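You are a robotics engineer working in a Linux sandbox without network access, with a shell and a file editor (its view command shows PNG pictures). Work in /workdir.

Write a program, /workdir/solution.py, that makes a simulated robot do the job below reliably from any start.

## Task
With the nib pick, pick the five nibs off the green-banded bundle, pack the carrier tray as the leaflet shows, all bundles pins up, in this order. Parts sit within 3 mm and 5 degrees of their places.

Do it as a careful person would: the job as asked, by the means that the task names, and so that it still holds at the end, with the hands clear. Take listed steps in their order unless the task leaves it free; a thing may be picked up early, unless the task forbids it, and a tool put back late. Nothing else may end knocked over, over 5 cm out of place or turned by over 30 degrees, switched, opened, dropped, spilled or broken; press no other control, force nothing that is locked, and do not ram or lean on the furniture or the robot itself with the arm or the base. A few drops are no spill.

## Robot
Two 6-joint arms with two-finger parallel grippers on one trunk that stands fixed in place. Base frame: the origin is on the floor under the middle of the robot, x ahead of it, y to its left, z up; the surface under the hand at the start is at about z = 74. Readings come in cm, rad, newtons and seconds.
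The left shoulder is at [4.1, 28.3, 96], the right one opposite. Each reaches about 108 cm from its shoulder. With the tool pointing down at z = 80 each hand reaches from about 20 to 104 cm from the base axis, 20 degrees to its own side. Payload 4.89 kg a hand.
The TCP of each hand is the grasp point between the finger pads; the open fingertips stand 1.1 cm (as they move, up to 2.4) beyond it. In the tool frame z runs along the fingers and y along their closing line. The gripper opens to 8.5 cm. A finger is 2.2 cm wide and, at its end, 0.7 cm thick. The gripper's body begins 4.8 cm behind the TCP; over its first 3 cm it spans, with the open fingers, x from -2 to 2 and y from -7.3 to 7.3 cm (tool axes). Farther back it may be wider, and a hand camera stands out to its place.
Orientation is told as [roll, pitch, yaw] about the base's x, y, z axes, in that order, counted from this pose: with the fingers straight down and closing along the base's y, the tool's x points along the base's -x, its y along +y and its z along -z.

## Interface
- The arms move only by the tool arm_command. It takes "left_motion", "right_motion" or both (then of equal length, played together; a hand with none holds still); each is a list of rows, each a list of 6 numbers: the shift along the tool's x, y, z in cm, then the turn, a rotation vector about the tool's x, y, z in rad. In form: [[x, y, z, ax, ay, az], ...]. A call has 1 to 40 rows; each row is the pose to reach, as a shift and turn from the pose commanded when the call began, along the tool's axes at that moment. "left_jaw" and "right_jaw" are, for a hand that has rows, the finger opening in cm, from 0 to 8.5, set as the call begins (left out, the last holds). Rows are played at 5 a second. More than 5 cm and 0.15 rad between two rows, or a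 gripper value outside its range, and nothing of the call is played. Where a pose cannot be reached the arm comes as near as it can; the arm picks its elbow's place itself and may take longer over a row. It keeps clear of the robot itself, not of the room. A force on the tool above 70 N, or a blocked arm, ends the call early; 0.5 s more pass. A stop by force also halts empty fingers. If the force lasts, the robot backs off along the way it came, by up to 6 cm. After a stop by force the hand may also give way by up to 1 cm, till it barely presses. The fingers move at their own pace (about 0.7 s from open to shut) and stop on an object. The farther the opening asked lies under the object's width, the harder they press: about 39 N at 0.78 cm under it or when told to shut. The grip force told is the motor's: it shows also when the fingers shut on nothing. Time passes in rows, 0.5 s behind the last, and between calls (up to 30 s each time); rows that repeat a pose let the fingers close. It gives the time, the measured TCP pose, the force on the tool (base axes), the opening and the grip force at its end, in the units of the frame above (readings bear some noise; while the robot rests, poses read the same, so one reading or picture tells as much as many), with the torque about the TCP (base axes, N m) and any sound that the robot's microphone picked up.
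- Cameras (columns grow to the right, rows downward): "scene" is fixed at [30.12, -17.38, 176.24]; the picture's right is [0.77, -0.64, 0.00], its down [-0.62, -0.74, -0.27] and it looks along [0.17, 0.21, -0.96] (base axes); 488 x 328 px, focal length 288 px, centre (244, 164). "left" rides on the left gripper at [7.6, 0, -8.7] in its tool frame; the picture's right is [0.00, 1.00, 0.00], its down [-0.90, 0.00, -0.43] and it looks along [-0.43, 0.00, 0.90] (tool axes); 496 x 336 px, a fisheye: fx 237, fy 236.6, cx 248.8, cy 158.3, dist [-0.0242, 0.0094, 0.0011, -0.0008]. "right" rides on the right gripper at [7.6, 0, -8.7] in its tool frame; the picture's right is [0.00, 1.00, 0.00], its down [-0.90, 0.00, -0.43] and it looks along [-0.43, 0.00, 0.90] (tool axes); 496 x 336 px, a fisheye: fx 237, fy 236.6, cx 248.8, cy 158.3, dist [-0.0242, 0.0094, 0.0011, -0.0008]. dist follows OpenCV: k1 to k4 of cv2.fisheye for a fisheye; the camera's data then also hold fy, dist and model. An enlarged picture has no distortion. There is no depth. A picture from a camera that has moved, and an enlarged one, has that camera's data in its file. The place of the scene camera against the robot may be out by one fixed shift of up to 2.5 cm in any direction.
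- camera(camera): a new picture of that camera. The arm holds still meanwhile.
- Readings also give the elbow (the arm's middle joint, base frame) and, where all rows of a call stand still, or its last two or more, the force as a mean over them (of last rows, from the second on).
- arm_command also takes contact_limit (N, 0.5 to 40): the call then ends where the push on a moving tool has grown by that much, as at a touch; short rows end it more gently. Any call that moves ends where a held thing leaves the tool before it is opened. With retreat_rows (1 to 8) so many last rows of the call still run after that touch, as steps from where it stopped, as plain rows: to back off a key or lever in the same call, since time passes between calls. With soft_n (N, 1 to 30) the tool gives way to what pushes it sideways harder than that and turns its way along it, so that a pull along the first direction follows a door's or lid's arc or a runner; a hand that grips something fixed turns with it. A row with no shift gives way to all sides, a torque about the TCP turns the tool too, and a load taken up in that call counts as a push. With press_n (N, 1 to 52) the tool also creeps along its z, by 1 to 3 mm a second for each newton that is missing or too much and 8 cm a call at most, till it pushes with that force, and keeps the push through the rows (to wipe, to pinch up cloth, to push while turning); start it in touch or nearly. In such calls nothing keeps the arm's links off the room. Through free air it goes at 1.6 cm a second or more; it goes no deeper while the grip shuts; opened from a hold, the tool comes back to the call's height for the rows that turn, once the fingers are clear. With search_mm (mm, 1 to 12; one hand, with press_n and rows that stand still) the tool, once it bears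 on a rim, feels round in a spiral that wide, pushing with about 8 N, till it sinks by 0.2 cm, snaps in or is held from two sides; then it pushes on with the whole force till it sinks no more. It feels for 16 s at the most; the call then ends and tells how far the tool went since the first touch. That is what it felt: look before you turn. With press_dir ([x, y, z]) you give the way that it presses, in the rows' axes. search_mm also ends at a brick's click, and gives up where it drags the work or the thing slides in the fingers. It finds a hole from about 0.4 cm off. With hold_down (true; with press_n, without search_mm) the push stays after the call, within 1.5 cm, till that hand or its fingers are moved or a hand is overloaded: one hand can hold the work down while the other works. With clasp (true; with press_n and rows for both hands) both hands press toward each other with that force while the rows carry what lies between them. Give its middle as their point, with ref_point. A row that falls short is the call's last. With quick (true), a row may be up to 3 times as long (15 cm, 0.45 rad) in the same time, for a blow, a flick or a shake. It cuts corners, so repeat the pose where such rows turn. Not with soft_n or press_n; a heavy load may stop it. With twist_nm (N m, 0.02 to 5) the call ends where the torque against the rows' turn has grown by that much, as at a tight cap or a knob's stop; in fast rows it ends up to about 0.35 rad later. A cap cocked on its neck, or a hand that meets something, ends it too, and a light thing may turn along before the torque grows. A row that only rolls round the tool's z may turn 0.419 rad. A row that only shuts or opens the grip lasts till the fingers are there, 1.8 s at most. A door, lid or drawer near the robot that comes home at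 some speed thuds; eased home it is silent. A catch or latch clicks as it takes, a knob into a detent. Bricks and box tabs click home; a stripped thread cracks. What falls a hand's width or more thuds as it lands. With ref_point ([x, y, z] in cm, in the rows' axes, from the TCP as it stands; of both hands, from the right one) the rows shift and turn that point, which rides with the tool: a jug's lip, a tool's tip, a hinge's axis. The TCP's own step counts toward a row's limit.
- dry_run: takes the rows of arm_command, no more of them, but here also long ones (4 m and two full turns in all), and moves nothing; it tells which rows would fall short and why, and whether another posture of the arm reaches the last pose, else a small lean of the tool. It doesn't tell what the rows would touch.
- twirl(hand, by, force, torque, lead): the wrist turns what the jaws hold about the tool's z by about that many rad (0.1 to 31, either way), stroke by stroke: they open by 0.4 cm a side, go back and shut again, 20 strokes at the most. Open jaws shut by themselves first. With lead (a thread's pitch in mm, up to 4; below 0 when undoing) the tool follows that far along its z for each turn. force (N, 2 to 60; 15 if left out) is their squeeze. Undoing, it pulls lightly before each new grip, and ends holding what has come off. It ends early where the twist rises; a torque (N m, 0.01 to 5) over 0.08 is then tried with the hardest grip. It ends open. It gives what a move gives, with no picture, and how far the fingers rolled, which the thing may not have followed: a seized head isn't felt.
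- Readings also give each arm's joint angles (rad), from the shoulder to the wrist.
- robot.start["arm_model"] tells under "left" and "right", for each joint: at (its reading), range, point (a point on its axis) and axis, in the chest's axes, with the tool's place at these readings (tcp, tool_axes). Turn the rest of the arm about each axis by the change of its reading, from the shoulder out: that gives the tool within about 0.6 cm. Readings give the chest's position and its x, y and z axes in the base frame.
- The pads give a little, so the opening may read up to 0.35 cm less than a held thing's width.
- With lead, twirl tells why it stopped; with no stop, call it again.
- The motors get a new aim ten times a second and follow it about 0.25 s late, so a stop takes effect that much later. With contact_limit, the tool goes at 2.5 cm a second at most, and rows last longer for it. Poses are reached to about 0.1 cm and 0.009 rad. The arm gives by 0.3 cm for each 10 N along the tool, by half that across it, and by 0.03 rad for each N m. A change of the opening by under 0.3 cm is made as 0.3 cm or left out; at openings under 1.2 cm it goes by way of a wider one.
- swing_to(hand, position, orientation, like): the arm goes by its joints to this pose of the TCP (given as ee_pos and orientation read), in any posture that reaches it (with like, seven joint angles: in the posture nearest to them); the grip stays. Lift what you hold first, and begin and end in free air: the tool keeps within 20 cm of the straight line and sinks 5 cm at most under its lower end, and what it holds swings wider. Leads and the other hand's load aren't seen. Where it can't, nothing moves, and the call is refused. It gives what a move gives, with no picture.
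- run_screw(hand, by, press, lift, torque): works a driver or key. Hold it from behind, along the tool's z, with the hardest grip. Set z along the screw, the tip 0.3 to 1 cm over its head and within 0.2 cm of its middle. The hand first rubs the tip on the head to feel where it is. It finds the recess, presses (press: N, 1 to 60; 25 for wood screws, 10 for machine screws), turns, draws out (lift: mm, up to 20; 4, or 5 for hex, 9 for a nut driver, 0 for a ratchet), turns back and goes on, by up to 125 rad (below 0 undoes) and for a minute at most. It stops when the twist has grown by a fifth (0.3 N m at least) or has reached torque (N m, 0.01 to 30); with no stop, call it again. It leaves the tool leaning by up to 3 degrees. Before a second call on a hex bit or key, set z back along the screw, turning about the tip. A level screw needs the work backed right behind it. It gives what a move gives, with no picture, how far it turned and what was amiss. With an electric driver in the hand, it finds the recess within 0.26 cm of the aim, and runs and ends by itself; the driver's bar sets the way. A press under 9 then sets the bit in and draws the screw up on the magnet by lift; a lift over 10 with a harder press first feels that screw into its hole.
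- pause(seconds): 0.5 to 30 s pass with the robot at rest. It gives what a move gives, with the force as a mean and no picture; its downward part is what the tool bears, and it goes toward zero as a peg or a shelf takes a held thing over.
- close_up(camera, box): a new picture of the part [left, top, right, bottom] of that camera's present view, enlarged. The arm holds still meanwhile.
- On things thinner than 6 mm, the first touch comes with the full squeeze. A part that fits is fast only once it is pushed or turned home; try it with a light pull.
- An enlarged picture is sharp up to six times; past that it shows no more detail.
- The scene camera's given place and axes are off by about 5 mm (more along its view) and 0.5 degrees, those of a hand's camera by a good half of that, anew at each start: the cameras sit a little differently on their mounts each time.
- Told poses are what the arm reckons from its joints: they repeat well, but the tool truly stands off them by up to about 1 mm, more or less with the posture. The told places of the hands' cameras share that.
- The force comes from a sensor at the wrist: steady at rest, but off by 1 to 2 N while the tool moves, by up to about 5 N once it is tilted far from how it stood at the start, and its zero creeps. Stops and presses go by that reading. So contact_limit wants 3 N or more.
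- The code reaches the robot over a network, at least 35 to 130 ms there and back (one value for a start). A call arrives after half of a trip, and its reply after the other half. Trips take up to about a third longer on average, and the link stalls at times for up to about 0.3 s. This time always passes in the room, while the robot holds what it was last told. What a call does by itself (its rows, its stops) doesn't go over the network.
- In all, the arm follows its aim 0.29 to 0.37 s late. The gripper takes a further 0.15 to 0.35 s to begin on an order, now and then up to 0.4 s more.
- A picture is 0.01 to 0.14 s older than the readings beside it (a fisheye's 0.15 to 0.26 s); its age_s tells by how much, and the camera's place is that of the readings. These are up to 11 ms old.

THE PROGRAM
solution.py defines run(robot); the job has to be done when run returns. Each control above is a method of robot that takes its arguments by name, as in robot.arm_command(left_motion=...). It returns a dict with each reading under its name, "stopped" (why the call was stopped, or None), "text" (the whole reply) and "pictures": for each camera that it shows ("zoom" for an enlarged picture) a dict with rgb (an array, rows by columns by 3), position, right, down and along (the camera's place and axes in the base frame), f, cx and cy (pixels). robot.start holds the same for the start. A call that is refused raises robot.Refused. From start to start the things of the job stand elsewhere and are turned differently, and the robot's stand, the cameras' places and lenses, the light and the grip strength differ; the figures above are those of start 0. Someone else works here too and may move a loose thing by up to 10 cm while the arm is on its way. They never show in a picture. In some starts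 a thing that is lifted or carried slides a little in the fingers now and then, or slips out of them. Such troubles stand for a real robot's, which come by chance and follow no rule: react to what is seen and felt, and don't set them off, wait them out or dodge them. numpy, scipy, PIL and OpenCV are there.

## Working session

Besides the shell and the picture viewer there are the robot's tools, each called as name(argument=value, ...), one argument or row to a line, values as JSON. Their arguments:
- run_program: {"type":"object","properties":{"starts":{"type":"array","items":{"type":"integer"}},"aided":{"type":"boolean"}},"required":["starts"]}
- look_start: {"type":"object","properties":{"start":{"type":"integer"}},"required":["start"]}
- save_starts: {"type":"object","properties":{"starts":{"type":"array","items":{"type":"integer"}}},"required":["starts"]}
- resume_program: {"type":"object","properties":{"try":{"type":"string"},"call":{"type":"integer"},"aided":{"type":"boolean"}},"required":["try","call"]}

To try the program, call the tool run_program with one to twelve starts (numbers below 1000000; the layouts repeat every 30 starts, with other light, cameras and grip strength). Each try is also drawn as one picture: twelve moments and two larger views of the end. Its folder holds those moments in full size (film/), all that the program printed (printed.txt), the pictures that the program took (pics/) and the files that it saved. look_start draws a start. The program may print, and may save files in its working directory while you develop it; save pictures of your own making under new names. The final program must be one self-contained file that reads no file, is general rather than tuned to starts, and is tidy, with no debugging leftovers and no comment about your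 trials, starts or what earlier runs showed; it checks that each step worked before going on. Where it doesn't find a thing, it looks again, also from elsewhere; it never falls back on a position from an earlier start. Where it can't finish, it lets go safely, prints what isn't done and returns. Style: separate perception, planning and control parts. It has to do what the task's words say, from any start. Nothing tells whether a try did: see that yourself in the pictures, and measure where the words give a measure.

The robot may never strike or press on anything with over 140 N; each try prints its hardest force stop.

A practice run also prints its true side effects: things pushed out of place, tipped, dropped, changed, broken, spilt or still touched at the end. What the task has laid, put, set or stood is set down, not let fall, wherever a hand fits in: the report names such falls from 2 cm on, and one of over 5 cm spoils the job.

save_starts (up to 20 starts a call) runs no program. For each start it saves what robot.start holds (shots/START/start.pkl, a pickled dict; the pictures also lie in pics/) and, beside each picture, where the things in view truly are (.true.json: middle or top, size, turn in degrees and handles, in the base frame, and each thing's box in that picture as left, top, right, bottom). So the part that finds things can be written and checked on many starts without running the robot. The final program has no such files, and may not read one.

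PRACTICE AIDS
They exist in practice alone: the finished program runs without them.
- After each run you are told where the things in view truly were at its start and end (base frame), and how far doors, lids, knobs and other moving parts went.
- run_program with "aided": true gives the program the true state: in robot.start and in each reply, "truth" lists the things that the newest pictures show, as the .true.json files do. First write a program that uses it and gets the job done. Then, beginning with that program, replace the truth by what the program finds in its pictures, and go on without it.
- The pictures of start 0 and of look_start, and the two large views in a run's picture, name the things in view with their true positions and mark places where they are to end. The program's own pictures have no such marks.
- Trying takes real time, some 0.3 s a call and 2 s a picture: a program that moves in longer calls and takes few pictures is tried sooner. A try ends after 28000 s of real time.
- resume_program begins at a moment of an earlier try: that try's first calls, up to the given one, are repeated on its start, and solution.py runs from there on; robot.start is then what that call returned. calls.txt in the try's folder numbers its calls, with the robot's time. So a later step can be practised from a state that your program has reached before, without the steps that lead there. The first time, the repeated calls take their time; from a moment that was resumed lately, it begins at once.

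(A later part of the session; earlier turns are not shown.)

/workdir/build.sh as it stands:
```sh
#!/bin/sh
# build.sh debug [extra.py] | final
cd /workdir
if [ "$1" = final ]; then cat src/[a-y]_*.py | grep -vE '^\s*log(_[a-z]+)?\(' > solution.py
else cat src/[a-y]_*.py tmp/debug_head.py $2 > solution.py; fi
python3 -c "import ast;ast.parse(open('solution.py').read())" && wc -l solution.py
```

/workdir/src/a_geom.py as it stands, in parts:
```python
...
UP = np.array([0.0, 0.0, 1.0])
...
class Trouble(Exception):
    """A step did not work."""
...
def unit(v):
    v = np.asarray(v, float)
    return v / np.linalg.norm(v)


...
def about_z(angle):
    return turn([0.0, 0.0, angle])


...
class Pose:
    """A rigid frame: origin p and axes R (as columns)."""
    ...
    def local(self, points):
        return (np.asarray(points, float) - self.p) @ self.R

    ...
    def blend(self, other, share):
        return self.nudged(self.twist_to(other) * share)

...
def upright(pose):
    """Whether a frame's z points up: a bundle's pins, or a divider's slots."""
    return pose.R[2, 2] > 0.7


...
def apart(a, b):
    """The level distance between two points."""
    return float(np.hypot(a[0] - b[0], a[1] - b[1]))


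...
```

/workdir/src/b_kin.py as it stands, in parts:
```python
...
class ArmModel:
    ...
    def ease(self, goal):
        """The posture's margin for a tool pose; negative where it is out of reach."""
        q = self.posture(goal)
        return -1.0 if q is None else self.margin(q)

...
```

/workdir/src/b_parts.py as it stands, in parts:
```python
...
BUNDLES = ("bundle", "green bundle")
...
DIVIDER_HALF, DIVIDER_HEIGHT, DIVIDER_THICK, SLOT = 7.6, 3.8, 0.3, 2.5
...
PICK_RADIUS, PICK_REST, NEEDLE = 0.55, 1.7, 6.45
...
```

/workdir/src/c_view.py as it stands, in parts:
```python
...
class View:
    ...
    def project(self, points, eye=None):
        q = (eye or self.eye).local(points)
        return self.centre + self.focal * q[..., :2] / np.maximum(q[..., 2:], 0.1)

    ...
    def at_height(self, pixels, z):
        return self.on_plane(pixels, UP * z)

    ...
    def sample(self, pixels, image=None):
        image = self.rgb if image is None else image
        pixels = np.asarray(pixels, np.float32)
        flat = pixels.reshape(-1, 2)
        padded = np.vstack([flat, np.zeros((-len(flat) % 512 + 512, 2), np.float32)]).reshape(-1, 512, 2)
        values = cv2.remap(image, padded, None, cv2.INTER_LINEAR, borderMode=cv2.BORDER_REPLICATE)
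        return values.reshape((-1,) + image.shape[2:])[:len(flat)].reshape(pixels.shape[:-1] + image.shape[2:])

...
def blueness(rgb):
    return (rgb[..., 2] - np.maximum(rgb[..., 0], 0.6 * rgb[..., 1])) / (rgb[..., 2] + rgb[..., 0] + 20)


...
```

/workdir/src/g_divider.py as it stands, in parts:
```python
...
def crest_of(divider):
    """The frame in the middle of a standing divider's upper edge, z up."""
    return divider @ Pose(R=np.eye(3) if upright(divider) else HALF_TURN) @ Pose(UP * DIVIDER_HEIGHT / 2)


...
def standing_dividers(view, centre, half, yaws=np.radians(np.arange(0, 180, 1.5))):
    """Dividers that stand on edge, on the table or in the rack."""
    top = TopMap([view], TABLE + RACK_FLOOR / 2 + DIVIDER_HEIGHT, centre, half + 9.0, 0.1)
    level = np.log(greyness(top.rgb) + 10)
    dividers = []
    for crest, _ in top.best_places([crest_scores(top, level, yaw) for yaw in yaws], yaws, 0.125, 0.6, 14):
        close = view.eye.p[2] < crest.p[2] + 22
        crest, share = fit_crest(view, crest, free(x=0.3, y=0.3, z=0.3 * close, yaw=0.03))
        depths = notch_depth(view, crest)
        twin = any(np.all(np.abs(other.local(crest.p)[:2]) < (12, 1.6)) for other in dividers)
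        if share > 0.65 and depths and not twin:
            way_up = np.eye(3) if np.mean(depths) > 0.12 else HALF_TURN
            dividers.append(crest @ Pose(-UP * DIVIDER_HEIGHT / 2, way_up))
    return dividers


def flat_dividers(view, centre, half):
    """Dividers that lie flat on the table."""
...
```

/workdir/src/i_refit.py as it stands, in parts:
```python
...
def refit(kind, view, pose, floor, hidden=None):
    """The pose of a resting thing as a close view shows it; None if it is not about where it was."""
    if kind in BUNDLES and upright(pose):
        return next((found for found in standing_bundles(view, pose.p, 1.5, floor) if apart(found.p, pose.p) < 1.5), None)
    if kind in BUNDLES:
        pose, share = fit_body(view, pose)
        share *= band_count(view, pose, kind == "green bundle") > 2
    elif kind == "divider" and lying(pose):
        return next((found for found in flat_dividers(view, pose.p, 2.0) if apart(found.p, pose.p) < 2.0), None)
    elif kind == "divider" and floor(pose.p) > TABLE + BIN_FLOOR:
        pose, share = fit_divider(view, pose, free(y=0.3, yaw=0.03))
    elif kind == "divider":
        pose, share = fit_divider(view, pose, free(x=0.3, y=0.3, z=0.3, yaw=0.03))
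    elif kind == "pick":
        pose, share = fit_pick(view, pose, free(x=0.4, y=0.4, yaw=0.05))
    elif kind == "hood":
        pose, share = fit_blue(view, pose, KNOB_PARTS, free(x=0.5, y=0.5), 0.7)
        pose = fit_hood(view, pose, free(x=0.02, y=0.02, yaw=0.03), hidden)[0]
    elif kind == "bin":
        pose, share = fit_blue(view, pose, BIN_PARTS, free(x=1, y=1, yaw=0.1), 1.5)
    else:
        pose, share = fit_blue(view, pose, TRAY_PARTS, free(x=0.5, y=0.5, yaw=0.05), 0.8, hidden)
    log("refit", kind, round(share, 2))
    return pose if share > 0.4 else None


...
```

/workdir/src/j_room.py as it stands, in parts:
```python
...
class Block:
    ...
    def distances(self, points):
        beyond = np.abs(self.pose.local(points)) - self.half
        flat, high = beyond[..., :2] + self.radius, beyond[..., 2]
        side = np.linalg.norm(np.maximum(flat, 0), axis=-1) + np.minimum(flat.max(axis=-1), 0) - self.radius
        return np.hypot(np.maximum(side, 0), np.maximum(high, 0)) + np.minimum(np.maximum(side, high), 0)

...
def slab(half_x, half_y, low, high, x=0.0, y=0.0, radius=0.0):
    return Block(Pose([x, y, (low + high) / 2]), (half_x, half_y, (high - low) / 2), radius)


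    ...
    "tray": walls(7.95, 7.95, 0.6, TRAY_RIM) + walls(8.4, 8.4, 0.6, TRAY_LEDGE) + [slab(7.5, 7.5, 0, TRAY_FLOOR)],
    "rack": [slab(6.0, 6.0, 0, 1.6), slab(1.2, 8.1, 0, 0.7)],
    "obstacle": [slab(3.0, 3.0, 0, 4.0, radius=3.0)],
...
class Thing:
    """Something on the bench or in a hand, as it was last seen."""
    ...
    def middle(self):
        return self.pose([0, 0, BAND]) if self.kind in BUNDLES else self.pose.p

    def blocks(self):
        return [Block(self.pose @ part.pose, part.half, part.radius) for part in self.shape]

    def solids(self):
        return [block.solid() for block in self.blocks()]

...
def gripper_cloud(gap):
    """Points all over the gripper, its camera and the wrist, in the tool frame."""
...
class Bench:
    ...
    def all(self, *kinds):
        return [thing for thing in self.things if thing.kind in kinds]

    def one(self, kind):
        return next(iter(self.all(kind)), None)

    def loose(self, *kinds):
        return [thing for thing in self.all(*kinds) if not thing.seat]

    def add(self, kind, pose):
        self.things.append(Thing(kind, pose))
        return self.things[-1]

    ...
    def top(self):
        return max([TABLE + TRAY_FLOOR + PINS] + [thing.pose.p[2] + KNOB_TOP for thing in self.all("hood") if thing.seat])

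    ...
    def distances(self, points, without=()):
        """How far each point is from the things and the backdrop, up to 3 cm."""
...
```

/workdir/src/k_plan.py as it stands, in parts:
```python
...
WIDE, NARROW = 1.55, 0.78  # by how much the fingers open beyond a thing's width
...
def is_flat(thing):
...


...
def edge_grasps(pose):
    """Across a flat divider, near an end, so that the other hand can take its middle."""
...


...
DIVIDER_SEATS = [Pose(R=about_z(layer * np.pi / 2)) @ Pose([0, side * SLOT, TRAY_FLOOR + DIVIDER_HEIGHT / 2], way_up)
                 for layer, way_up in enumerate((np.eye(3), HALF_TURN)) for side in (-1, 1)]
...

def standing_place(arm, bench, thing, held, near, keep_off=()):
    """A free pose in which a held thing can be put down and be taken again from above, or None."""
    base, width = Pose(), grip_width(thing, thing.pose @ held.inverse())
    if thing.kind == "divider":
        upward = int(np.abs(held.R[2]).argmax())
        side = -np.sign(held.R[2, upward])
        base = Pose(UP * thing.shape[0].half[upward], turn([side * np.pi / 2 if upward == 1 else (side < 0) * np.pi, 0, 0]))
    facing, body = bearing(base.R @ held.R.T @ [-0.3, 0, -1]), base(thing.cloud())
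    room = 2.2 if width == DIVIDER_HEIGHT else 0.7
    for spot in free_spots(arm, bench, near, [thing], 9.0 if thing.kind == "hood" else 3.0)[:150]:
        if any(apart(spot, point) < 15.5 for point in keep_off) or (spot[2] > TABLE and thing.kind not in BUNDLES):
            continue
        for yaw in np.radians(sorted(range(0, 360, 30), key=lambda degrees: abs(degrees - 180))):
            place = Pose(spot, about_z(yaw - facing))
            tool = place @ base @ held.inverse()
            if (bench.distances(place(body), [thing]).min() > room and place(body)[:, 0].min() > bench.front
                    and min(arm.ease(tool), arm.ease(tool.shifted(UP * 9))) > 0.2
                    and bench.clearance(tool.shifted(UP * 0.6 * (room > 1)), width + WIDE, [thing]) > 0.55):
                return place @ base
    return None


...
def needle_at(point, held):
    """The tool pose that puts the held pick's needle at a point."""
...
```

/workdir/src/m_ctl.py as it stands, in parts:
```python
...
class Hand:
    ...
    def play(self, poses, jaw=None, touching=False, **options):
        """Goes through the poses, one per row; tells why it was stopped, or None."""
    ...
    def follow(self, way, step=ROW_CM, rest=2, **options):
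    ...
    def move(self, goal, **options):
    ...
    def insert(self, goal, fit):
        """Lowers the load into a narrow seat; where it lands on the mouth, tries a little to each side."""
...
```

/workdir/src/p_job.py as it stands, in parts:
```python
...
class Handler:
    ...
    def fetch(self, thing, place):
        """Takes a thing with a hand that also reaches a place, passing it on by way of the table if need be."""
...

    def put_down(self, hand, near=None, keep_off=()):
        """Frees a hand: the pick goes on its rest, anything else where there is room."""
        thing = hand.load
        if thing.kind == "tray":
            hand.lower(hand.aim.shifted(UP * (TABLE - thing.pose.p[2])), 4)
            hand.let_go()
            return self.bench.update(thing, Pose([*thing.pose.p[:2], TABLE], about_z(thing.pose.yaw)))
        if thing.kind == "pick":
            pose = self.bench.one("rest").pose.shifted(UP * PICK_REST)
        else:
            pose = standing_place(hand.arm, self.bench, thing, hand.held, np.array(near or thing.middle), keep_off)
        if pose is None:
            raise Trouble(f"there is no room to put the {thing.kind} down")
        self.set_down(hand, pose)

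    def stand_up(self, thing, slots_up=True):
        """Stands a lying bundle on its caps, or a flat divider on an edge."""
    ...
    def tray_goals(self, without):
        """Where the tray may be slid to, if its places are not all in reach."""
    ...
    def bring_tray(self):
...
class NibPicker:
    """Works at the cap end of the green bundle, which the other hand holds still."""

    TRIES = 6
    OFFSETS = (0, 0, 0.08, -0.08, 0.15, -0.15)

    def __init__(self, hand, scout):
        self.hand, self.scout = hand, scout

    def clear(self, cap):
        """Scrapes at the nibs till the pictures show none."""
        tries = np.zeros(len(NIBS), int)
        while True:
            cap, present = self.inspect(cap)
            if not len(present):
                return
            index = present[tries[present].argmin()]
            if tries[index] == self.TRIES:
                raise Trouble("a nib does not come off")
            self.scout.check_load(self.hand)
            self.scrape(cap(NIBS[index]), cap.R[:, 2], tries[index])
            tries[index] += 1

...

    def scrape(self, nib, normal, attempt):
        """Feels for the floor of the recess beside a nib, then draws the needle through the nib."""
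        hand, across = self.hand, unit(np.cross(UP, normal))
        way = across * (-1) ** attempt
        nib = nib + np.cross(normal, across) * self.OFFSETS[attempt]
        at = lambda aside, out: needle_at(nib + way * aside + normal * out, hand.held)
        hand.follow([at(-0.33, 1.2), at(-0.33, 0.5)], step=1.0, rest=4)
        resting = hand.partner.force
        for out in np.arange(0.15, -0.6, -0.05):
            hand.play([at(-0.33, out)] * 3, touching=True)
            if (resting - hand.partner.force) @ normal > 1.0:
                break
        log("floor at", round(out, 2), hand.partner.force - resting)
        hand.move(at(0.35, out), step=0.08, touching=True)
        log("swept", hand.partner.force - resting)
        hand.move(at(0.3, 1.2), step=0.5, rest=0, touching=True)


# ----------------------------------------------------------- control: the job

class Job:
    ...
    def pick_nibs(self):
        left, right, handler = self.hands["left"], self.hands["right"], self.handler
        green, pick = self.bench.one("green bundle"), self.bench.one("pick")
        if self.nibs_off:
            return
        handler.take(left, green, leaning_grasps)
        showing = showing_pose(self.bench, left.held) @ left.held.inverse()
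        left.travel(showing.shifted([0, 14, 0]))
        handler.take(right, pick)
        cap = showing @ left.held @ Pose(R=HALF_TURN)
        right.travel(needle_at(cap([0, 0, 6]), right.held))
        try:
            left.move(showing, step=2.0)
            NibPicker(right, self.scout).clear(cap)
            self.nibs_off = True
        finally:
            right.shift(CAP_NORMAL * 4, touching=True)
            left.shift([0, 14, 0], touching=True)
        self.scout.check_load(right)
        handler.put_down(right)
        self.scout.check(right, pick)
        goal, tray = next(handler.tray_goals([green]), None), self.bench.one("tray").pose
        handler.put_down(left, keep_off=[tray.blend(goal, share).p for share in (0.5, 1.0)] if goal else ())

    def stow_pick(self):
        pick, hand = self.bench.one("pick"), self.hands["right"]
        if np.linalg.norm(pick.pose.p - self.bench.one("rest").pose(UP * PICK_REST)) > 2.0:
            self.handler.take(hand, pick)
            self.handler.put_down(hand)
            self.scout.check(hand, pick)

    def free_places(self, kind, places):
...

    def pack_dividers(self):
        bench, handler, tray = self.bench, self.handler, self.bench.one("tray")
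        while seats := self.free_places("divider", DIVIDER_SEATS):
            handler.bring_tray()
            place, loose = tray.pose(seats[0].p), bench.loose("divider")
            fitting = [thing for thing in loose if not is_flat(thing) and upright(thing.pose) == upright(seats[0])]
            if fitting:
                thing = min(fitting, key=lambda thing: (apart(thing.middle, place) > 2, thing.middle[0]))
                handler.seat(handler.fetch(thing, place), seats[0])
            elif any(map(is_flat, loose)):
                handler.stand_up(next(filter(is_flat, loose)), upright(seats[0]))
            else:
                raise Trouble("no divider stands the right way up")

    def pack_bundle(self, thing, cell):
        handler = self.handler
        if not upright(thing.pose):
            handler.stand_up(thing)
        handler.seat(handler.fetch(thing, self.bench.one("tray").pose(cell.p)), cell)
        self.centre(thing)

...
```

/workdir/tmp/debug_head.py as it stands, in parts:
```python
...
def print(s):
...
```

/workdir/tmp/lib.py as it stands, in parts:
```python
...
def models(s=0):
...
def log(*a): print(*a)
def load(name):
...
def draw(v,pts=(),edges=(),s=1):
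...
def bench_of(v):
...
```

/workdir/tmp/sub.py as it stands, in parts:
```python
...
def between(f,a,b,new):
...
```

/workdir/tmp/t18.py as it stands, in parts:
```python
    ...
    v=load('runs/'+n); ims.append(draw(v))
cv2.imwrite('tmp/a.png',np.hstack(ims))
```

```bash
cd /workdir && grep -vE "star \[|cap share|refit_held" runs/018_start15/log.txt | cut -c1-150 | sed 's/^\[[0-9]* //; s/  */ /g' | head -70
```

```text
c4 v2] cap [61.221 -6.889 87.509] reliefs [12.662 12.683 12.286 12.655 12.842]
c5 v3] seen pick [ 64.21 -15.42 85.01] change [ 0.01 -0. -0. ] [-0.1 -0. 0.2] vs truth [ 0.01 -0.12 -0.09] yaw 90.2/-90.0 tilt 15.1/15
c5 v3] NIB 0 slow 1 0
c15 v4] -0.2 -0.35 [-0.31 -0.19 -0.24] [-0.2 -1.2 -2.6] [ 0.3 -0.15 -0.24] [ 1.1 -0.2 -3. ] 12.2
c24 v5] 0.2 -0.29 [-0.33 0.27 -0.25] [-0.2 0.7 -1.7] [ 0.36 0.24 -0.26] [ 1.4 0.4 -2.8] 14.1
c32 v6] -0.16 -0.23 [-0.25 -0.07 -0.24] [-0.2 0.1 -1.2] [ 0.4 -0.07 -0.23] [ 0.9 0.9 -2.7] 12.6
c40 v7] 0.16 -0.23 [-0.31 0.23 -0.25] [-0.1 -0. -1.4] [ 0.4 0.24 -0.23] [ 1.2 0.2 -3. ] 12.6
c48 v8] -0.12 -0.23 [-0.27 -0.04 -0.25] [ 0.4 0.5 -1.8] [ 0.42 -0.03 -0.19] [-0.2 -0.4 -1.9] 0.3
c52 v10] cap [61.219 -6.846 87.524] reliefs [ 0.341 13.185 13.02 12.677 14.71 ]
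c53 v11] seen pick [ 64.26 -14.94 84.89] change [0.01 0.03 0.02] [-0.1 -0. 0. ] vs truth [ 0.06 -0.14 -0.01] yaw 90.2/-90.0 tilt 15.0/15
c53 v11] NIB 1 fast 1 0
c58 v12] -0.2 -0.05 [-0.29 -0.12 -0.11] [-0.2 -0. -1. ] [ 0.43 -0.14 -0.12] [ 0.3 0. -0.1] 12.0
c64 v13] 0.2 -0.11 [-0.25 0.29 -0.15] [ 0.6 0.6 -1.7] [ 0.39 0.26 -0.14] [ 0.3 0.2 -1.5] 12.8
c70 v14] -0.16 -0.11 [-0.26 -0.1 -0.18] [ 0.5 0.3 -2.2] [ 0.41 -0.09 -0.15] [ 0.4 -0.3 -2. ] 12.8
c76 v15] 0.16 -0.11 [-0.28 0.23 -0.15] [-0.7 0.2 -2. ] [ 0.39 0.3 -0.12] [ 0.2 -0.3 -1.8] 13.8
c83 v16] -0.12 -0.17 [-0.22 0.01 -0.16] [ 0.3 0.4 -2.4] [ 0.41 -0.07 -0.18] [ 0.5 -0.1 -2.4] 0.4
c87 v18] cap [61.221 -6.819 87.499] reliefs [ 0.276 0.337 12.211 12.631 12.928]
c88 v19] seen pick [ 64.34 -14.9 84.89] change [0.04 0.02 0.02] [-0. -0. 0.] vs truth [ 0.04 -0.1 -0.01] yaw 90.3/-90.0 tilt 15.0/15
c88 v19] NIB 2 slow 4 0
c97 v20] -0.2 -0.29 [-0.24 -0.09 -0.24] [ 0.1 0.2 -4.7] [ 0.4 -0.03 -0.26] [ 1.4 0.5 -4.7] 0.6
c101 v22] cap [61.219 -6.844 87.507] reliefs [ 0.328 0.442 0.769 13.363 13.966]
c102 v23] seen pick [ 64.3 -14.85 84.88] change [-0. -0.01 -0.02] [-0. -0. 0.] vs truth [ 0. -0.15 -0.02] yaw 90.3/-90.0 tilt 15.0/15
c102 v23] NIB 3 fast 4 0
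c111 v24] -0.2 -0.29 [-0.24 -0.09 -0.26] [-0.8 0.4 -5.4] [ 0.4 -0.07 -0.29] [ 0.9 -1. -5.7] 0.3
c115 v26] cap [61.225 -6.851 87.514] reliefs [ 0.305 0.357 0.662 0.423 12.795]
c116 v27] seen pick [ 64.33 -14.89 84.93] change [-0. -0.01 0.02] [-0. -0. 0.] vs truth [ 0.03 -0.09 -0.07] yaw 90.3/-90.0 tilt 15.0/15
c116 v27] NIB 4 fast 2 1
c123 v28] -0.2 -0.17 [-0.17 -0.29 -0.19] [ 0. 0.6 -2.5] [ 0.48 -0.31 -0.2 ] [ 0.5 -0.2 -2.6] 13.9
c130 v29] 0.2 -0.17 [-0.21 0.12 -0.16] [ 0.8 1.2 -2.2] [ 0.42 0.14 -0.18] [ 1.4 0.3 -2.3] 13.2
c136 v30] -0.16 -0.11 [-0.14 -0.25 -0.19] [ 0.1 -0.4 -2.4] [ 0.5 -0.3 -0.17] [ 0.3 -0.1 -2. ] 13.6
c143 v31] 0.16 -0.17 [-0.15 0.11 -0.17] [ 0.6 0.4 -2. ] [ 0.51 0.09 -0.18] [ 0.1 -0.4 -1.6] 0.6
c147 v33] cap [61.219 -6.903 87.52 ] reliefs [0.327 0.409 0.612 0.572 0.419]
c147 v33] real 386 cpu 6
```

```bash
cd /workdir && python3 - <<'E'
import sys; sys.path.insert(0,'tmp'); from sub import *
between('p_job.py','    def scrape(self','# ----------------------------------------------------------- control: the job',
'''    def scrape(self, nib, normal, way):
        """Sets the needle firmly on the floor of the recess beside a nib, then draws it to and fro through the nib."""
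        hand, across = self.hand, unit(np.cross(UP, normal)) * way
        frame = Pose(nib, np.column_stack([across, np.cross(normal, across), normal]))
        start, drift = np.array([-self.STROKE, 0.0]), np.zeros(2)
        at = lambda spot, out: needle_at(frame([*(spot - drift), out]), hand.held)
        hand.follow([at(start, 1.2), at(start, 0.4)], step=1.0, rest=4)
        resting = hand.partner.force
        for out in np.arange(0.15, -0.7, -0.08):
            hand.play([at(start, out)] * 3, touching=True)
            push = (resting - hand.partner.force) @ normal
            if push > self.PUSH:
                break
            if push < 1.0:
                drift += 0.6 * (frame.local(hand.pose(hand.held([NEEDLE, 0, 0])))[:2] - start)
        log("floor at", round(out, 2), round(push, 1), drift, frame.local(hand.pose(hand.held([NEEDLE, 0, 0]))))
        strokes = np.array([[1, 0], [1, 0.07], [-1, 0.07], [-1, -0.07], [1, -0.07]]) * [self.STROKE, 1]
        hand.follow([at(spot, out) for spot in strokes], step=0.15, touching=True)
        hand.move(at(strokes[-1], 1.2), step=0.5, rest=0, touching=True)


''')
sub('p_job.py','''    TRIES = 6
    OFFSETS = (0, 0, 0.08, -0.08, 0.15, -0.15)
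''','''    TRIES, PUSH, STROKE = 4, 3.5, 0.35
''')
sub('p_job.py','cap.R[:, 2], tries[index])','cap.R[:, 2], (-1) ** tries[index])')
E
sed -n 205,216p runs/016_start15/printed.txt | cut -c1-200; cat > tmp/t19.py <<'E'
from lib import *
v=load('runs/016_start15/v102'); b=bench_of(v); A=models(0)
for kind,p,R,lost,seat,held in v.things:
    if kind=='rack': b.add(kind,Pose(p,R))
for t in b.things: print(t.kind,t.middle.round(2),round(np.degrees(t.pose.yaw),1))
d=[t for t in b.all('divider') if is_flat(t)][0]
cv2.imwrite('tmp/a.png',np.hstack([draw(v,[np.vstack(t.solids()) for t in b.all('rack','bin','tray')]+[np.vstack(d.solids())],s=2)]))
for cost,tool in list(edge_grasps(d.pose))[::2]:
    g=DIVIDER_HEIGHT+NARROW
    pts=tool(gripper_cloud(round(g,1)))
    near={t.kind:round(min(k.distances(pts).min() for k in t.blocks()),2) for t in b.things if t is not d}
    print(d.pose.local(tool.p).round(1),round(pts[:,2].min()-74,2),{k:x for k,x in near.items() if x<.5},round(A['left'].ease(tool),2))
E
python3 tmp/t19.py
```

```text
[678s c418 v92] STEP fit the dividers
[678s c418 v92] take divider [71.343 22.219 76.1  ] [71.343 22.219 78.893] [ 0.  0. -1.] 1.85
[692s c422 v93] refit divider 0.89
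[692s c422 v93]   seen divider [71.32 23.33 65.25] change [ -0.02   1.11 -10.85] [0. 0. 0.] vs truth [-2.18  8.73 -8.85] yaw 83.4/-91.0 tilt 0.0/90
Could not yet fit the dividers: the left hand has no way to grasp the divider.
[692s c422 v93]   at persist:2206 > pack_dividers:2285 > fetch:1984 > take:1965 > approach:1952
[698s c424 v94] looked for divider [71.324 23.331 76.   ] 0.0 [[87.3, 13.9, 76.1], [83.9, 13.9, 76.1], [80.4, 13.8, 76.1], [73.5, 14.6, 74.1]]
[698s c424 v94] take divider [80.422 13.833 76.1  ] [80.422 13.833 78.893] [ 0.  0. -1.] 1.85
[708s c426 v95] refit divider 0.97
[708s c426 v95]   seen divider [80.33 13.96 76.44] change [-0.1   0.12  0.34] [ 0.   0.  -0.1] vs truth [ 0.03 -0.04  0.14] yaw 90.0/-90.0 tilt 0.0/0
[715s c429 v95] gap 0.29
[720s c432 v96] refit_held divider 1.0
bin [62.35 22.42 74.  ] 173.1
bin [ 60.91 -42.95  74.  ] 1.2
tray [75.56 -5.76 74.  ] 40.8
hood [ 82.66 -39.19  74.  ] 8.4
pick [ 57.93 -16.11  75.7 ] 89.8
bundle [66.84 27.18 77.25] 15.4
bundle [57.78 17.32 76.3 ] 0.0
bundle [59.04 28.52 76.3 ] 0.0
bundle [65.74 17.28 76.3 ] 0.0
bundle [ 64.91 -48.09  77.25] 47.1
bundle [ 56.88 -37.86  77.25] -0.7
bundle [ 57.08 -47.83  76.3 ] 0.0
bundle [ 64.73 -38.01  76.3 ] 0.0
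green bundle [61.25  3.63 76.95] 150.1
divider [87.33 13.87 76.1 ] 90.1
divider [83.87 13.87 76.1 ] 90.1
divider [78.25 -9.25 76.03] 41.0
divider [73.54 14.6  74.15] 88.5
rest [ 58.04 -16.23  74.  ] 90.0
rack [82.23 13.86 74.  ] 0.1
[-6.3 -2.2  0. ] 0.24 {'rack': np.float64(-0.66)} 1.09
[ 6.3 -2.2  0. ] 0.24 {'rack': np.float64(-0.16)} 1.17
[-5.5 -2.2 -0. ] 0.24 {'rack': np.float64(-0.66)} 1.1
[ 5.5 -2.2  0. ] 0.24 {'rack': np.float64(-0.67)} 1.17
[-7.  -2.2 -0. ] 0.24 {'tray': np.float64(0.26), 'rack': np.float64(-0.66)} 1.08
[ 7.  -2.2  0. ] 0.24 {} 1.18
[-7.4 -2.2  0. ] 0.24 {'tray': np.float64(-0.02), 'rack': np.float64(-0.35)} 1.08
[ 7.4 -2.2 -0. ] 0.24 {} 1.18
[-7.7 -2.2  0. ] 0.24 {'tray': np.float64(-0.22), 'rack': np.float64(-0.06)} 1.08
[ 7.7 -2.2 -0. ] 0.24 {} 1.18
[-7.9 -2.2  0. ] 0.24 {'tray': np.float64(-0.3), 'rack': np.float64(0.14)} 1.08
[ 7.9 -2.2 -0. ] 0.24 {} 1.18
[-4.  -2.2  0. ] 0.24 {'rack': np.float64(-0.66)} 1.11
[ 4.  -2.2  0. ] 0.24 {'rack': np.float64(-0.74)} 1.16
[ 0.  -2.2  0. ] 0.24 {'rack': np.float64(-0.67)} 1.14
[ 0.  -2.2  0. ] 0.24 {'rack': np.float64(-0.67)} 1.14
```

View /workdir/tmp/a.png

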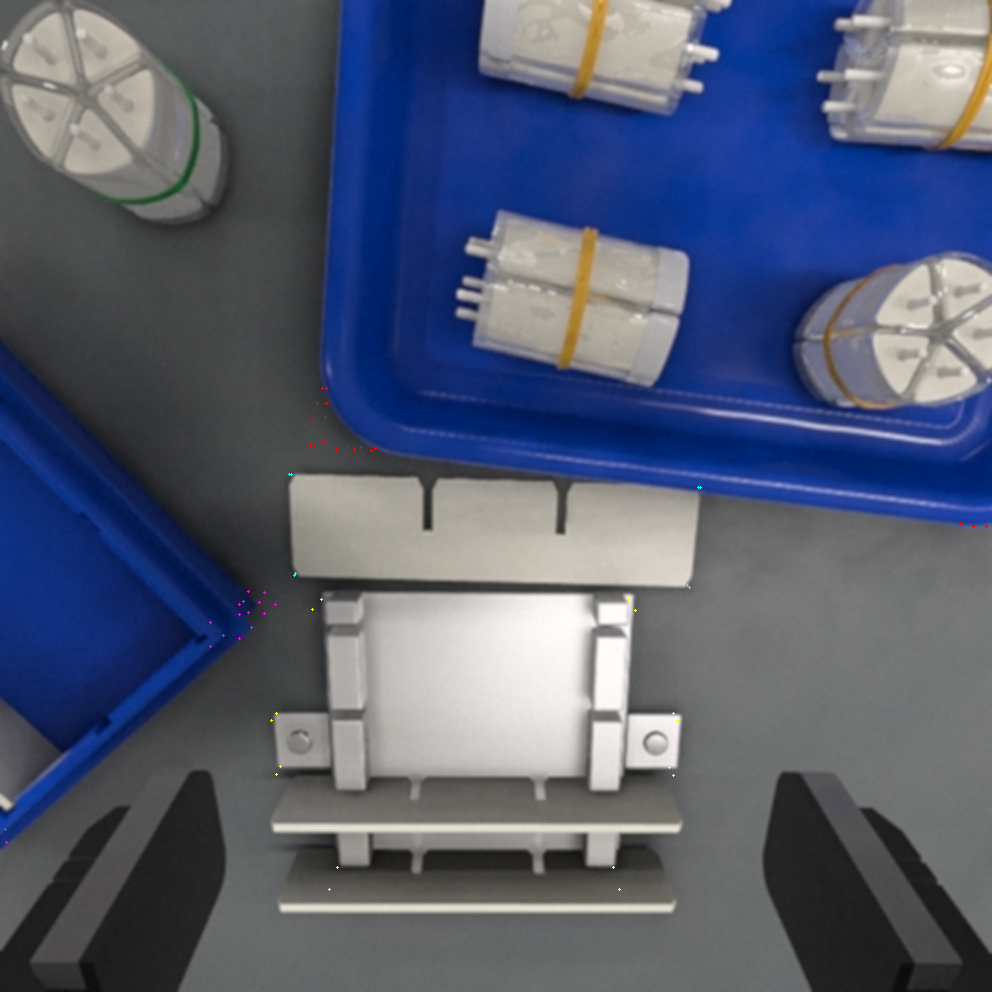

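```bash
cd /workdir && grep "looked for divider" runs/016_start15/printed.txt runs/017_start15/log.txt | head -4 | cut -c1-220; cat > tmp/t20.py <<'E'
from lib import *
v=load('runs/016_start15/'+sys.argv[1]); 
c=v.at_height([248,248],76)
D=standing_dividers(v,c,12)
for d in D:
    cr=crest_of(d); px=v.project(cr(np.outer(np.arange(-7,7.1,.5),[1,0,0]))); print(d.p,np.median(blueness(v.sample(px))))
for d in flat_dividers(v,c,12): print('flat',d.p)
cv2.imwrite('tmp/a.png',draw(v,[np.vstack(Thing('divider',d).solids()) for d in D],s=1.5))
E
python3 tmp/t20.py v025
```

```text
runs/016_start15/printed.txt:[119s c59 v25] looked for divider [79.626 13.985 76.   ] 0.0 [[87.3, 13.9, 76.1], [83.9, 13.9, 76.1], [80.4, 13.8, 76.1], [71.3, 22.2, 76.1]]
runs/016_start15/printed.txt:[698s c424 v94] looked for divider [71.324 23.331 76.   ] 0.0 [[87.3, 13.9, 76.1], [83.9, 13.9, 76.1], [80.4, 13.8, 76.1], [73.5, 14.6, 74.1]]
runs/016_start15/printed.txt:[770s c456 v102] looked for divider [73.537 14.597 76.   ] 0.0 [[87.3, 13.9, 76.1], [83.9, 13.9, 76.1], [78.2, -9.3, 76.0], [73.5, 14.6, 74.1]]
runs/016_start15/printed.txt:[780s c458 v103] looked for divider [73.519 14.589 76.   ] 0.0 [[87.3, 13.9, 76.1], [83.9, 13.9, 76.1], [78.2, -9.3, 76.0], [73.5, 14.6, 74.1]]
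[87.325 13.869 76.1  ] -0.038123507
[83.871 13.874 76.1  ] -0.039517257
[80.422 13.833 76.1  ] -0.045351245
flat [73.51  14.607 74.15 ]
```

```bash
cd /workdir && sed -i 's/^c=v.at_height.*/c=np.array([79.626,13.985,76])/' tmp/t20.py && python3 tmp/t20.py v025
```

```text
[87.325 13.869 76.1  ] -0.038123507
[83.87  13.874 76.1  ] -0.039517257
[80.422 13.833 76.1  ] -0.045351245
flat [73.51  14.607 74.15 ]
```

```bash
cd /workdir && cat >> tmp/t20.py <<'E'
cr=Pose([71.343,22.219,78],about_z(np.radians(83.4))); px=v.project(cr(np.outer(np.arange(-7,7.1,.5),[1,0,0]))); print(blueness(v.sample(px)).round(2))
E
python3 tmp/t20.py v025 | tail -2; python3 - <<'E'
import sys; sys.path.insert(0,'tmp'); from sub import *
sub('g_divider.py','''        if share > 0.65 and depths and not twin:''','''        colours = view.sample(view.project(crest(np.outer(np.arange(-7, 7.1, 0.5), [1, 0, 0]))))
        if share > 0.65 and depths and not twin and np.median(blueness(colours)) < 0.15 and abs(crest.p[2] - top.z) < 0.9:''')
sub('i_refit.py','''    if kind in BUNDLES and upright(pose):
        return next(''','''    former = pose
    if kind in BUNDLES and upright(pose):
        return next(''')
sub('i_refit.py','return pose if share > 0.4 else None','return pose if share > 0.4 and abs(pose.p[2] - former.p[2]) < 0.7 else None')
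sub('j_room.py','"rack": [slab(6.0, 6.0, 0, 1.6)','"rack": [slab(6.0, 5.8, 0, 1.6)')
between('p_job.py','    def put_down(self','        """Frees','    def put_down(self, hand, near=None):\n')
sub('p_job.py','''            pose = standing_place(hand.arm, self.bench, thing, hand.held, np.array(near or thing.middle), keep_off)
''','''            tray, goal = self.bench.one("tray").pose, next(self.tray_goals([thing]), None)
            keep_off = [tray.blend(goal, share).p for share in (0.5, 1.0)] if goal else []
            pose = standing_place(hand.arm, self.bench, thing, hand.held, np.array(near or thing.middle), keep_off)
''')
sub('k_plan.py','near, keep_off=()):','near, keep_off):')
between('p_job.py','        goal, tray = next(handler.tray_goals([green])','    def stow_pick','        handler.put_down(left)\n\n')
between('p_job.py','    def pack_dividers','    def pack_bundle(','''    def pack_dividers(self):
        bench, handler, tray = self.bench, self.handler, self.bench.one("tray")
        for thing in filter(is_flat, bench.loose("divider")):
            handler.stand_up(thing, slots_up=sum(upright(other.pose) for other in bench.all("divider")) < 2)
        while seats := self.free_places("divider", DIVIDER_SEATS):
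            handler.bring_tray()
            place = tray.pose(seats[0].p)
            fitting = [thing for thing in bench.loose("divider") if upright(thing.pose) == upright(seats[0])]
            if not fitting:
                raise Trouble("no divider stands the right way up")
            thing = min(fitting, key=lambda thing: (apart(thing.middle, place) > 2, thing.middle[0]))
            handler.seat(handler.fetch(thing, place), seats[0])

''')
E
./build.sh debug; cat > tmp/brief.sh <<'E'
#!/bin/sh
# brief.sh RUN : the main events of a run
for d in /workdir/runs/$1*; do echo "== $d"; grep -E "STEP|Could|  at |lowered|misfit|set down|tray goal|pressed|done|fell short|ound|slipped" $d/log.txt | sed -E 's/ +/ /g; s/^\[([0-9]+) c([0-9]+) v([0-9]+)\] (lowered|misfit|set down|pressed)/\4/; s/set down ([a-z ]+)\[[^]]*\]/down \1/; s/lowered /L /; s/misfit [a-z ]+/m/; s/(bundle|divider) //; s/joints allow.*//' | cut -c1-170 | awk '{ if ($0 ~ /^\[/) printf "\n%s ", $0; else printf "%s; ", $0 }'; echo; done
E
chmod +x tmp/brief.sh
```

```text
flat [73.51  14.607 74.15 ]
[0.57 0.6  0.61 0.61 0.59 0.59 0.61 0.63 0.65 0.62 0.6  0.62 0.63 0.62 0.6  0.61 0.6  0.6  0.6  0.6  0.59 0.58 0.58 0.59 0.59 0.58 0.57 0.59 0.61]
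2417 solution.py
```

run_program(
  starts=[0,2,6,15,19,26],
  aided=true,
)

```text
start 0: the program ran to its end; ended at 1105 s after 532 calls; force stops 0; side effects: none; picture: runs/019_start0/film.png
truly, at the start (base frame, cm): nib pick middle [48.0, -6.2, 75.7], turned -90.0 degrees; green-banded bundle middle [46.0, 9.0, 76.0], turned 159.0 degrees; carrier tray middle [70.9, -1.4, 76.2], turned 40.0 degrees; slotted divider middle [66.9, 24.0, 76.3], turned -90.0 degrees; slotted divider middle [70.3, 24.0, 76.3], turned -90.0 degrees; slotted divider middle [73.7, 24.0, 76.3], turned -90.0 degrees; slotted divider middle [77.1, 24.0, 76.3], turned -90.0 degrees; picked tube bundle middle [49.3, 32.6, 76.3], turned -79.0 degrees; picked tube bundle middle [57.0, 33.5, 77.7], turned -44.0 degrees; picked tube bundle middle [50.5, 22.2, 76.3], turned 88.0 degrees; picked tube bundle middle [58.2, 23.1, 76.3], turned -86.0 degrees; picked tube bundle middle [47.8, -28.4, 77.7], turned 74.0 degrees; picked tube bundle middle [55.6, -27.8, 76.3], turned 97.0 degrees; picked tube bundle middle [48.5, -38.7, 76.3], turned -83.0 degrees; picked tube bundle middle [56.3, -38.2, 77.7], turned -166.0 degrees; dust hood middle [75.1, -26.3, 77.2], turned -83.0 degrees
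truly, at the end (base frame, cm): nib pick middle [47.9, -6.1, 75.7], turned -90.0 degrees; green-banded bundle middle [70.9, -1.3, 77.8], turned -2.0 degrees; carrier tray middle [70.9, -1.4, 76.2], turned 40.0 degrees; slotted divider middle [72.6, -3.3, 76.3], turned 40.0 degrees; slotted divider middle [69.3, 0.5, 76.3], turned 40.0 degrees; slotted divider middle [72.9, 0.3, 76.3], turned 130.0 degrees; slotted divider middle [69.0, -3.0, 76.3], turned 130.0 degrees; picked tube bundle middle [67.6, 2.4, 77.8], turned 29.0 degrees; picked tube bundle middle [71.4, 5.8, 77.8], turned -43.0 degrees; picked tube bundle middle [74.7, 1.9, 77.8], turned 0.0 degrees; picked tube bundle middle [63.9, -0.7, 77.8], turned -1.0 degrees; picked tube bundle middle [70.2, -8.4, 77.8], turned 74.0 degrees; picked tube bundle middle [77.9, -1.9, 77.8], turned -1.0 degrees; picked tube bundle middle [66.9, -4.5, 77.8], turned -31.0 degrees; picked tube bundle middle [74.2, -5.2, 77.8], turned -166.0 degrees; dust hood middle [71.0, -1.3, 80.5], turned -50.0 degrees
[136 c61] Could not yet pick the nibs off the green bundle: the green bundle is not where it was.
[1030 c494] Could not yet fit the hood: the tray is not where it was.
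[1105 c532] The job is done.
[1105 c532] real 1730 cpu 78

start 2: the program ran to its end; ended at 1033 s after 507 calls; force stops 0; side effects: none; picture: runs/019_start2/film.png
truly, at the start (base frame, cm): nib pick middle [68.0, -11.2, 75.7], turned -90.0 degrees; green-banded bundle middle [69.8, 2.6, 76.0], turned -170.0 degrees; carrier tray middle [88.1, -4.4, 76.2], turned -139.0 degrees; slotted divider middle [85.3, 18.5, 75.9], turned -90.0 degrees; slotted divider middle [90.3, 19.0, 76.3], turned -90.0 degrees; slotted divider middle [93.7, 19.0, 76.3], turned -90.0 degrees; slotted divider middle [97.1, 19.2, 76.3], turned -90.0 degrees; picked tube bundle middle [68.4, 27.6, 76.3], turned -86.0 degrees; picked tube bundle middle [76.1, 27.5, 77.7], turned -51.0 degrees; picked tube bundle middle [68.2, 17.2, 76.3], turned 81.0 degrees; picked tube bundle middle [76.0, 17.1, 76.3], turned -93.0 degrees; picked tube bundle middle [68.8, -27.9, 77.7], turned 64.0 degrees; picked tube bundle middle [76.5, -28.7, 76.3], turned 87.0 degrees; picked tube bundle middle [67.6, -38.1, 76.3], turned -93.0 degrees; picked tube bundle middle [75.4, -39.0, 77.7], turned -176.0 degrees; dust hood middle [100.5, -34.8, 77.2], turned 80.0 degrees
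truly, at the end (base frame, cm): nib pick middle [68.0, -11.1, 75.7], turned -90.0 degrees; green-banded bundle middle [79.1, -2.6, 77.8], turned -16.0 degrees; carrier tray middle [79.2, -2.6, 76.2], turned -153.0 degrees; slotted divider middle [80.3, -4.9, 76.3], turned -154.0 degrees; slotted divider middle [78.1, -0.4, 76.3], turned -153.0 degrees; slotted divider middle [81.4, -1.5, 76.3], turned 116.0 degrees; slotted divider middle [77.0, -3.8, 76.3], turned 117.0 degrees; picked tube bundle middle [83.5, -0.4, 77.8], turned -15.0 degrees; picked tube bundle middle [81.4, 4.1, 77.8], turned -66.0 degrees; picked tube bundle middle [76.9, 1.9, 77.8], turned -17.0 degrees; picked tube bundle middle [72.4, -0.4, 77.8], turned -16.0 degrees; picked tube bundle middle [81.4, -7.1, 77.8], turned 50.0 degrees; picked tube bundle middle [85.7, -4.8, 77.8], turned -15.0 degrees; picked tube bundle middle [74.6, -5.0, 77.8], turned 76.0 degrees; picked tube bundle middle [77.0, -9.3, 77.8], turned 166.0 degrees; dust hood middle [79.2, -2.6, 80.5], turned 117.0 degrees
[370 c190] Could not yet fit the dividers: the divider slipped out of the left hand.
[420 c211] Could not yet fit the dividers: the divider is not where it was.
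[1033 c507] The job is done.
[1033 c507] real 1607 cpu 98

start 6: the program ran to its end; ended at 495 s after 232 calls; force stops 0; side effects: none; picture: runs/019_start6/film.png
truly, at the start (base frame, cm): nib pick middle [68.0, -6.2, 75.7], turned -90.0 degrees; green-banded bundle middle [67.7, 8.8, 76.0], turned 161.0 degrees; carrier tray middle [82.3, 2.3, 76.2], turned -87.0 degrees; slotted divider middle [86.9, 24.0, 76.3], turned -90.0 degrees; slotted divider middle [100.6, 23.6, 75.9], turned -79.0 degrees; slotted divider middle [93.7, 24.0, 76.3], turned -90.0 degrees; slotted divider middle [97.1, 24.0, 76.3], turned -90.0 degrees; picked tube bundle middle [69.4, 34.4, 76.3], turned -81.0 degrees; picked tube bundle middle [77.1, 35.0, 77.7], turned -46.0 degrees; picked tube bundle middle [70.2, 24.0, 76.3], turned 86.0 degrees; picked tube bundle middle [77.9, 24.6, 76.3], turned -88.0 degrees; picked tube bundle middle [67.8, -24.3, 77.7], turned 73.0 degrees; picked tube bundle middle [75.6, -23.8, 76.3], turned 96.0 degrees; picked tube bundle middle [68.5, -34.6, 76.3], turned -84.0 degrees; picked tube bundle middle [76.3, -34.2, 77.7], turned -167.0 degrees; dust hood middle [94.7, -18.8, 77.2], turned -173.0 degrees
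truly, at the end (base frame, cm): nib pick middle [68.0, -6.1, 75.7], turned -90.0 degrees; green-banded bundle middle [66.4, 11.1, 77.4], turned 30.0 degrees; carrier tray middle [79.2, 2.3, 76.2], turned -88.0 degrees; slotted divider middle [79.3, -0.2, 76.3], turned -178.0 degrees; slotted divider middle [100.6, 23.6, 75.9], turned -79.0 degrees; slotted divider middle [93.7, 24.0, 76.3], turned -90.0 degrees; slotted divider middle [97.1, 24.0, 76.3], turned -90.0 degrees; picked tube bundle middle [69.4, 34.4, 76.3], turned -81.0 degrees; picked tube bundle middle [77.1, 35.0, 77.7], turned -46.0 degrees; picked tube bundle middle [70.2, 24.0, 76.3], turned 86.0 degrees; picked tube bundle middle [77.9, 24.6, 76.3], turned -88.0 degrees; picked tube bundle middle [67.8, -24.3, 77.7], turned 73.0 degrees; picked tube bundle middle [75.6, -23.8, 76.3], turned 96.0 degrees; picked tube bundle middle [68.5, -34.6, 76.3], turned -84.0 degrees; picked tube bundle middle [76.3, -34.2, 77.7], turned -167.0 degrees; dust hood middle [94.7, -18.8, 77.2], turned -173.0 degrees
[396 c211] Could not yet fit the dividers: the left hand has no way to grasp the divider.
[414 c215] Could not yet fit the dividers: the left hand has no way to grasp the divider.
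[433 c219] Could not yet fit the dividers: the left hand has no way to grasp the divider.
[452 c223] Could not yet fit the dividers: the left hand has no way to grasp the divider.
[495 c232] Not done: fit the dividers; put the green bundle in the middle; pack the eight other bundles; fit the hood
[495 c232] real 778 cpu 83

start 15: the program ran to its end; ended at 1228 s after 600 calls; force stops 0; side effects: none; picture: runs/019_start15/film.png
truly, at the start (base frame, cm): nib pick middle [58.0, -16.2, 75.7], turned -90.0 degrees; green-banded bundle middle [59.2, -4.9, 76.0], turned 174.0 degrees; carrier tray middle [76.6, -7.4, 76.2], turned 131.0 degrees; slotted divider middle [73.5, 14.6, 74.1], turned -91.0 degrees; slotted divider middle [80.3, 14.0, 76.3], turned -90.0 degrees; slotted divider middle [83.7, 14.0, 76.3], turned -90.0 degrees; slotted divider middle [87.1, 14.0, 76.3], turned -90.0 degrees; picked tube bundle middle [59.0, 28.1, 76.3], turned -92.0 degrees; picked tube bundle middle [66.7, 27.2, 77.7], turned -57.0 degrees; picked tube bundle middle [57.8, 17.8, 76.3], turned 75.0 degrees; picked tube bundle middle [65.5, 16.8, 76.3], turned -99.0 degrees; picked tube bundle middle [56.8, -37.9, 77.7], turned 71.0 degrees; picked tube bundle middle [64.6, -37.6, 76.3], turned 94.0 degrees; picked tube bundle middle [57.1, -48.2, 76.3], turned -86.0 degrees; picked tube bundle middle [64.9, -48.0, 77.7], turned -169.0 degrees; dust hood middle [82.6, -39.1, 77.2], turned -81.0 degrees
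truly, at the end (base frame, cm): nib pick middle [58.0, -16.2, 75.7], turned -90.0 degrees; green-banded bundle middle [76.4, -5.9, 77.8], turned -1.0 degrees; carrier tray middle [76.6, -6.0, 76.2], turned 130.0 degrees; slotted divider middle [78.2, -7.9, 76.3], turned -140.0 degrees; slotted divider middle [75.0, -4.1, 76.3], turned -140.0 degrees; slotted divider middle [78.5, -4.4, 76.3], turned 130.0 degrees; slotted divider middle [74.7, -7.6, 76.3], turned 130.0 degrees; picked tube bundle middle [80.3, -2.9, 77.8], turned -2.0 degrees; picked tube bundle middle [77.2, 0.9, 77.8], turned -60.0 degrees; picked tube bundle middle [73.3, -2.3, 77.8], turned 0.0 degrees; picked tube bundle middle [69.6, -5.4, 77.8], turned 0.0 degrees; picked tube bundle middle [75.8, -13.1, 77.8], turned 69.0 degrees; picked tube bundle middle [83.6, -6.7, 77.8], turned -3.0 degrees; picked tube bundle middle [79.8, -9.8, 77.8], turned -94.0 degrees; picked tube bundle middle [72.7, -9.2, 77.8], turned -169.0 degrees; dust hood middle [76.7, -6.0, 80.5], turned 130.0 degrees
[336 c180] Could not yet fit the dividers: the divider is not where it was.
[1171 c572] Could not yet fit the hood: the hood does not go into its place.
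[1228 c600] The job is done.
[1228 c600] real 2036 cpu 95

start 19: the program ran to its end; ended at 519 s after 228 calls; force stops 0; side effects: none; picture: runs/019_start19/film.png
truly, at the start (base frame, cm): nib pick middle [68.0, -1.2, 75.7], turned -90.0 degrees; green-banded bundle middle [68.4, 13.2, 76.0], turned 160.0 degrees; carrier tray middle [97.4, 0.3, 76.2], turned 1.0 degrees; slotted divider middle [85.6, 27.7, 75.9], turned -90.0 degrees; slotted divider middle [101.8, 26.1, 75.9], turned -107.0 degrees; slotted divider middle [93.7, 29.0, 76.3], turned -90.0 degrees; slotted divider middle [97.1, 29.0, 76.3], turned -90.0 degrees; picked tube bundle middle [69.4, 39.5, 76.3], turned -86.0 degrees; picked tube bundle middle [77.1, 39.5, 77.7], turned -50.0 degrees; picked tube bundle middle [69.3, 29.1, 76.3], turned 81.0 degrees; picked tube bundle middle [77.1, 29.0, 76.3], turned -93.0 degrees; picked tube bundle middle [70.1, -17.9, 77.7], turned 69.0 degrees; picked tube bundle middle [77.9, -17.9, 76.3], turned 92.0 degrees; picked tube bundle middle [70.0, -28.3, 76.3], turned -88.0 degrees; picked tube bundle middle [77.9, -28.3, 77.7], turned -171.0 degrees; dust hood middle [95.3, -22.6, 77.2], turned -88.0 degrees
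truly, at the end (base frame, cm): nib pick middle [67.9, -1.1, 75.7], turned -90.0 degrees; green-banded bundle middle [73.6, 16.5, 77.4], turned -30.0 degrees; carrier tray middle [79.4, 0.3, 76.2], turned 1.0 degrees; slotted divider middle [79.5, -2.2, 76.3], turned 1.0 degrees; slotted divider middle [101.8, 26.1, 75.9], turned -107.0 degrees; slotted divider middle [93.7, 29.0, 76.3], turned -90.0 degrees; slotted divider middle [97.1, 29.0, 76.3], turned -90.0 degrees; picked tube bundle middle [69.4, 39.5, 76.3], turned -86.0 degrees; picked tube bundle middle [77.1, 39.5, 77.7], turned -50.0 degrees; picked tube bundle middle [69.3, 29.1, 76.3], turned 81.0 degrees; picked tube bundle middle [77.1, 29.0, 76.3], turned -93.0 degrees; picked tube bundle middle [70.1, -17.9, 77.7], turned 69.0 degrees; picked tube bundle middle [77.9, -17.9, 76.3], turned 92.0 degrees; picked tube bundle middle [70.0, -28.3, 76.3], turned -88.0 degrees; picked tube bundle middle [77.9, -28.3, 77.7], turned -171.0 degrees; dust hood middle [95.3, -22.6, 77.2], turned -88.0 degrees
[425 c207] Could not yet fit the dividers: the left hand has no way to grasp the divider.
[443 c211] Could not yet fit the dividers: the left hand has no way to grasp the divider.
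[460 c215] Could not yet fit the dividers: the left hand has no way to grasp the divider.
[478 c219] Could not yet fit the dividers: the left hand has no way to grasp the divider.
[519 c228] Not done: fit the dividers; put the green bundle in the middle; pack the eight other bundles; fit the hood
[519 c228] real 808 cpu 87

start 26: the program ran to its end; ended at 1152 s after 514 calls; force stops 0; side effects: none; picture: runs/019_start26/film.png
truly, at the start (base frame, cm): nib pick middle [68.0, -1.2, 75.7], turned -90.0 degrees; green-banded bundle middle [69.6, 11.6, 76.0], turned -169.0 degrees; carrier tray middle [89.8, 5.6, 76.2], turned 165.0 degrees; slotted divider middle [86.9, 29.0, 76.3], turned -90.0 degrees; slotted divider middle [90.3, 29.0, 76.3], turned -90.0 degrees; slotted divider middle [93.7, 29.0, 76.3], turned -90.0 degrees; slotted divider middle [97.1, 29.0, 76.3], turned -90.0 degrees; picked tube bundle middle [70.4, 38.3, 76.3], turned -84.0 degrees; picked tube bundle middle [78.2, 38.6, 77.7], turned -48.0 degrees; picked tube bundle middle [70.8, 27.9, 76.3], turned 83.0 degrees; picked tube bundle middle [78.6, 28.1, 76.3], turned -91.0 degrees; picked tube bundle middle [67.0, -20.8, 77.7], turned 72.0 degrees; picked tube bundle middle [74.8, -20.5, 76.3], turned 95.0 degrees; picked tube bundle middle [67.4, -31.2, 76.3], turned -85.0 degrees; picked tube bundle middle [75.3, -30.9, 77.7], turned -168.0 degrees; dust hood middle [94.7, -18.3, 77.2], turned -63.0 degrees
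truly, at the end (base frame, cm): nib pick middle [68.0, -1.2, 75.7], turned -90.0 degrees; green-banded bundle middle [80.0, -0.6, 77.8], turned -45.0 degrees; carrier tray middle [80.0, -0.7, 76.2], turned -180.0 degrees; slotted divider middle [82.5, -0.7, 76.3], turned 90.0 degrees; slotted divider middle [77.6, -0.6, 76.3], turned 90.0 degrees; slotted divider middle [80.0, 1.8, 76.3], turned -180.0 degrees; slotted divider middle [80.0, -3.1, 76.3], turned 0.0 degrees; picked tube bundle middle [80.0, 4.4, 77.8], turned -45.0 degrees; picked tube bundle middle [75.1, 4.3, 77.8], turned -94.0 degrees; picked tube bundle middle [75.7, 25.8, 76.3], turned -166.0 degrees; picked tube bundle middle [79.4, 28.4, 76.3], turned 140.0 degrees; picked tube bundle middle [80.0, -5.8, 77.8], turned 116.0 degrees; picked tube bundle middle [75.0, -0.8, 77.8], turned 45.0 degrees; picked tube bundle middle [84.9, -5.7, 77.8], turned 45.0 degrees; picked tube bundle middle [75.0, -5.5, 77.8], turned -122.0 degrees; dust hood middle [94.7, -18.3, 77.2], turned -63.0 degrees
[554 c277] Could not yet fit the dividers: the divider does not go into its place.
[589 c291] Could not yet fit the dividers: the divider slipped out of the left hand.
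[612 c299] Could not yet fit the dividers: the divider slipped out of the left hand.
[858 c406] Could not yet pack the eight other bundles: the bundle slipped out of the left hand.
[1152 c514] Not done: pack the eight other bundles; fit the hood
[1152 c514] real 1837 cpu 200
```

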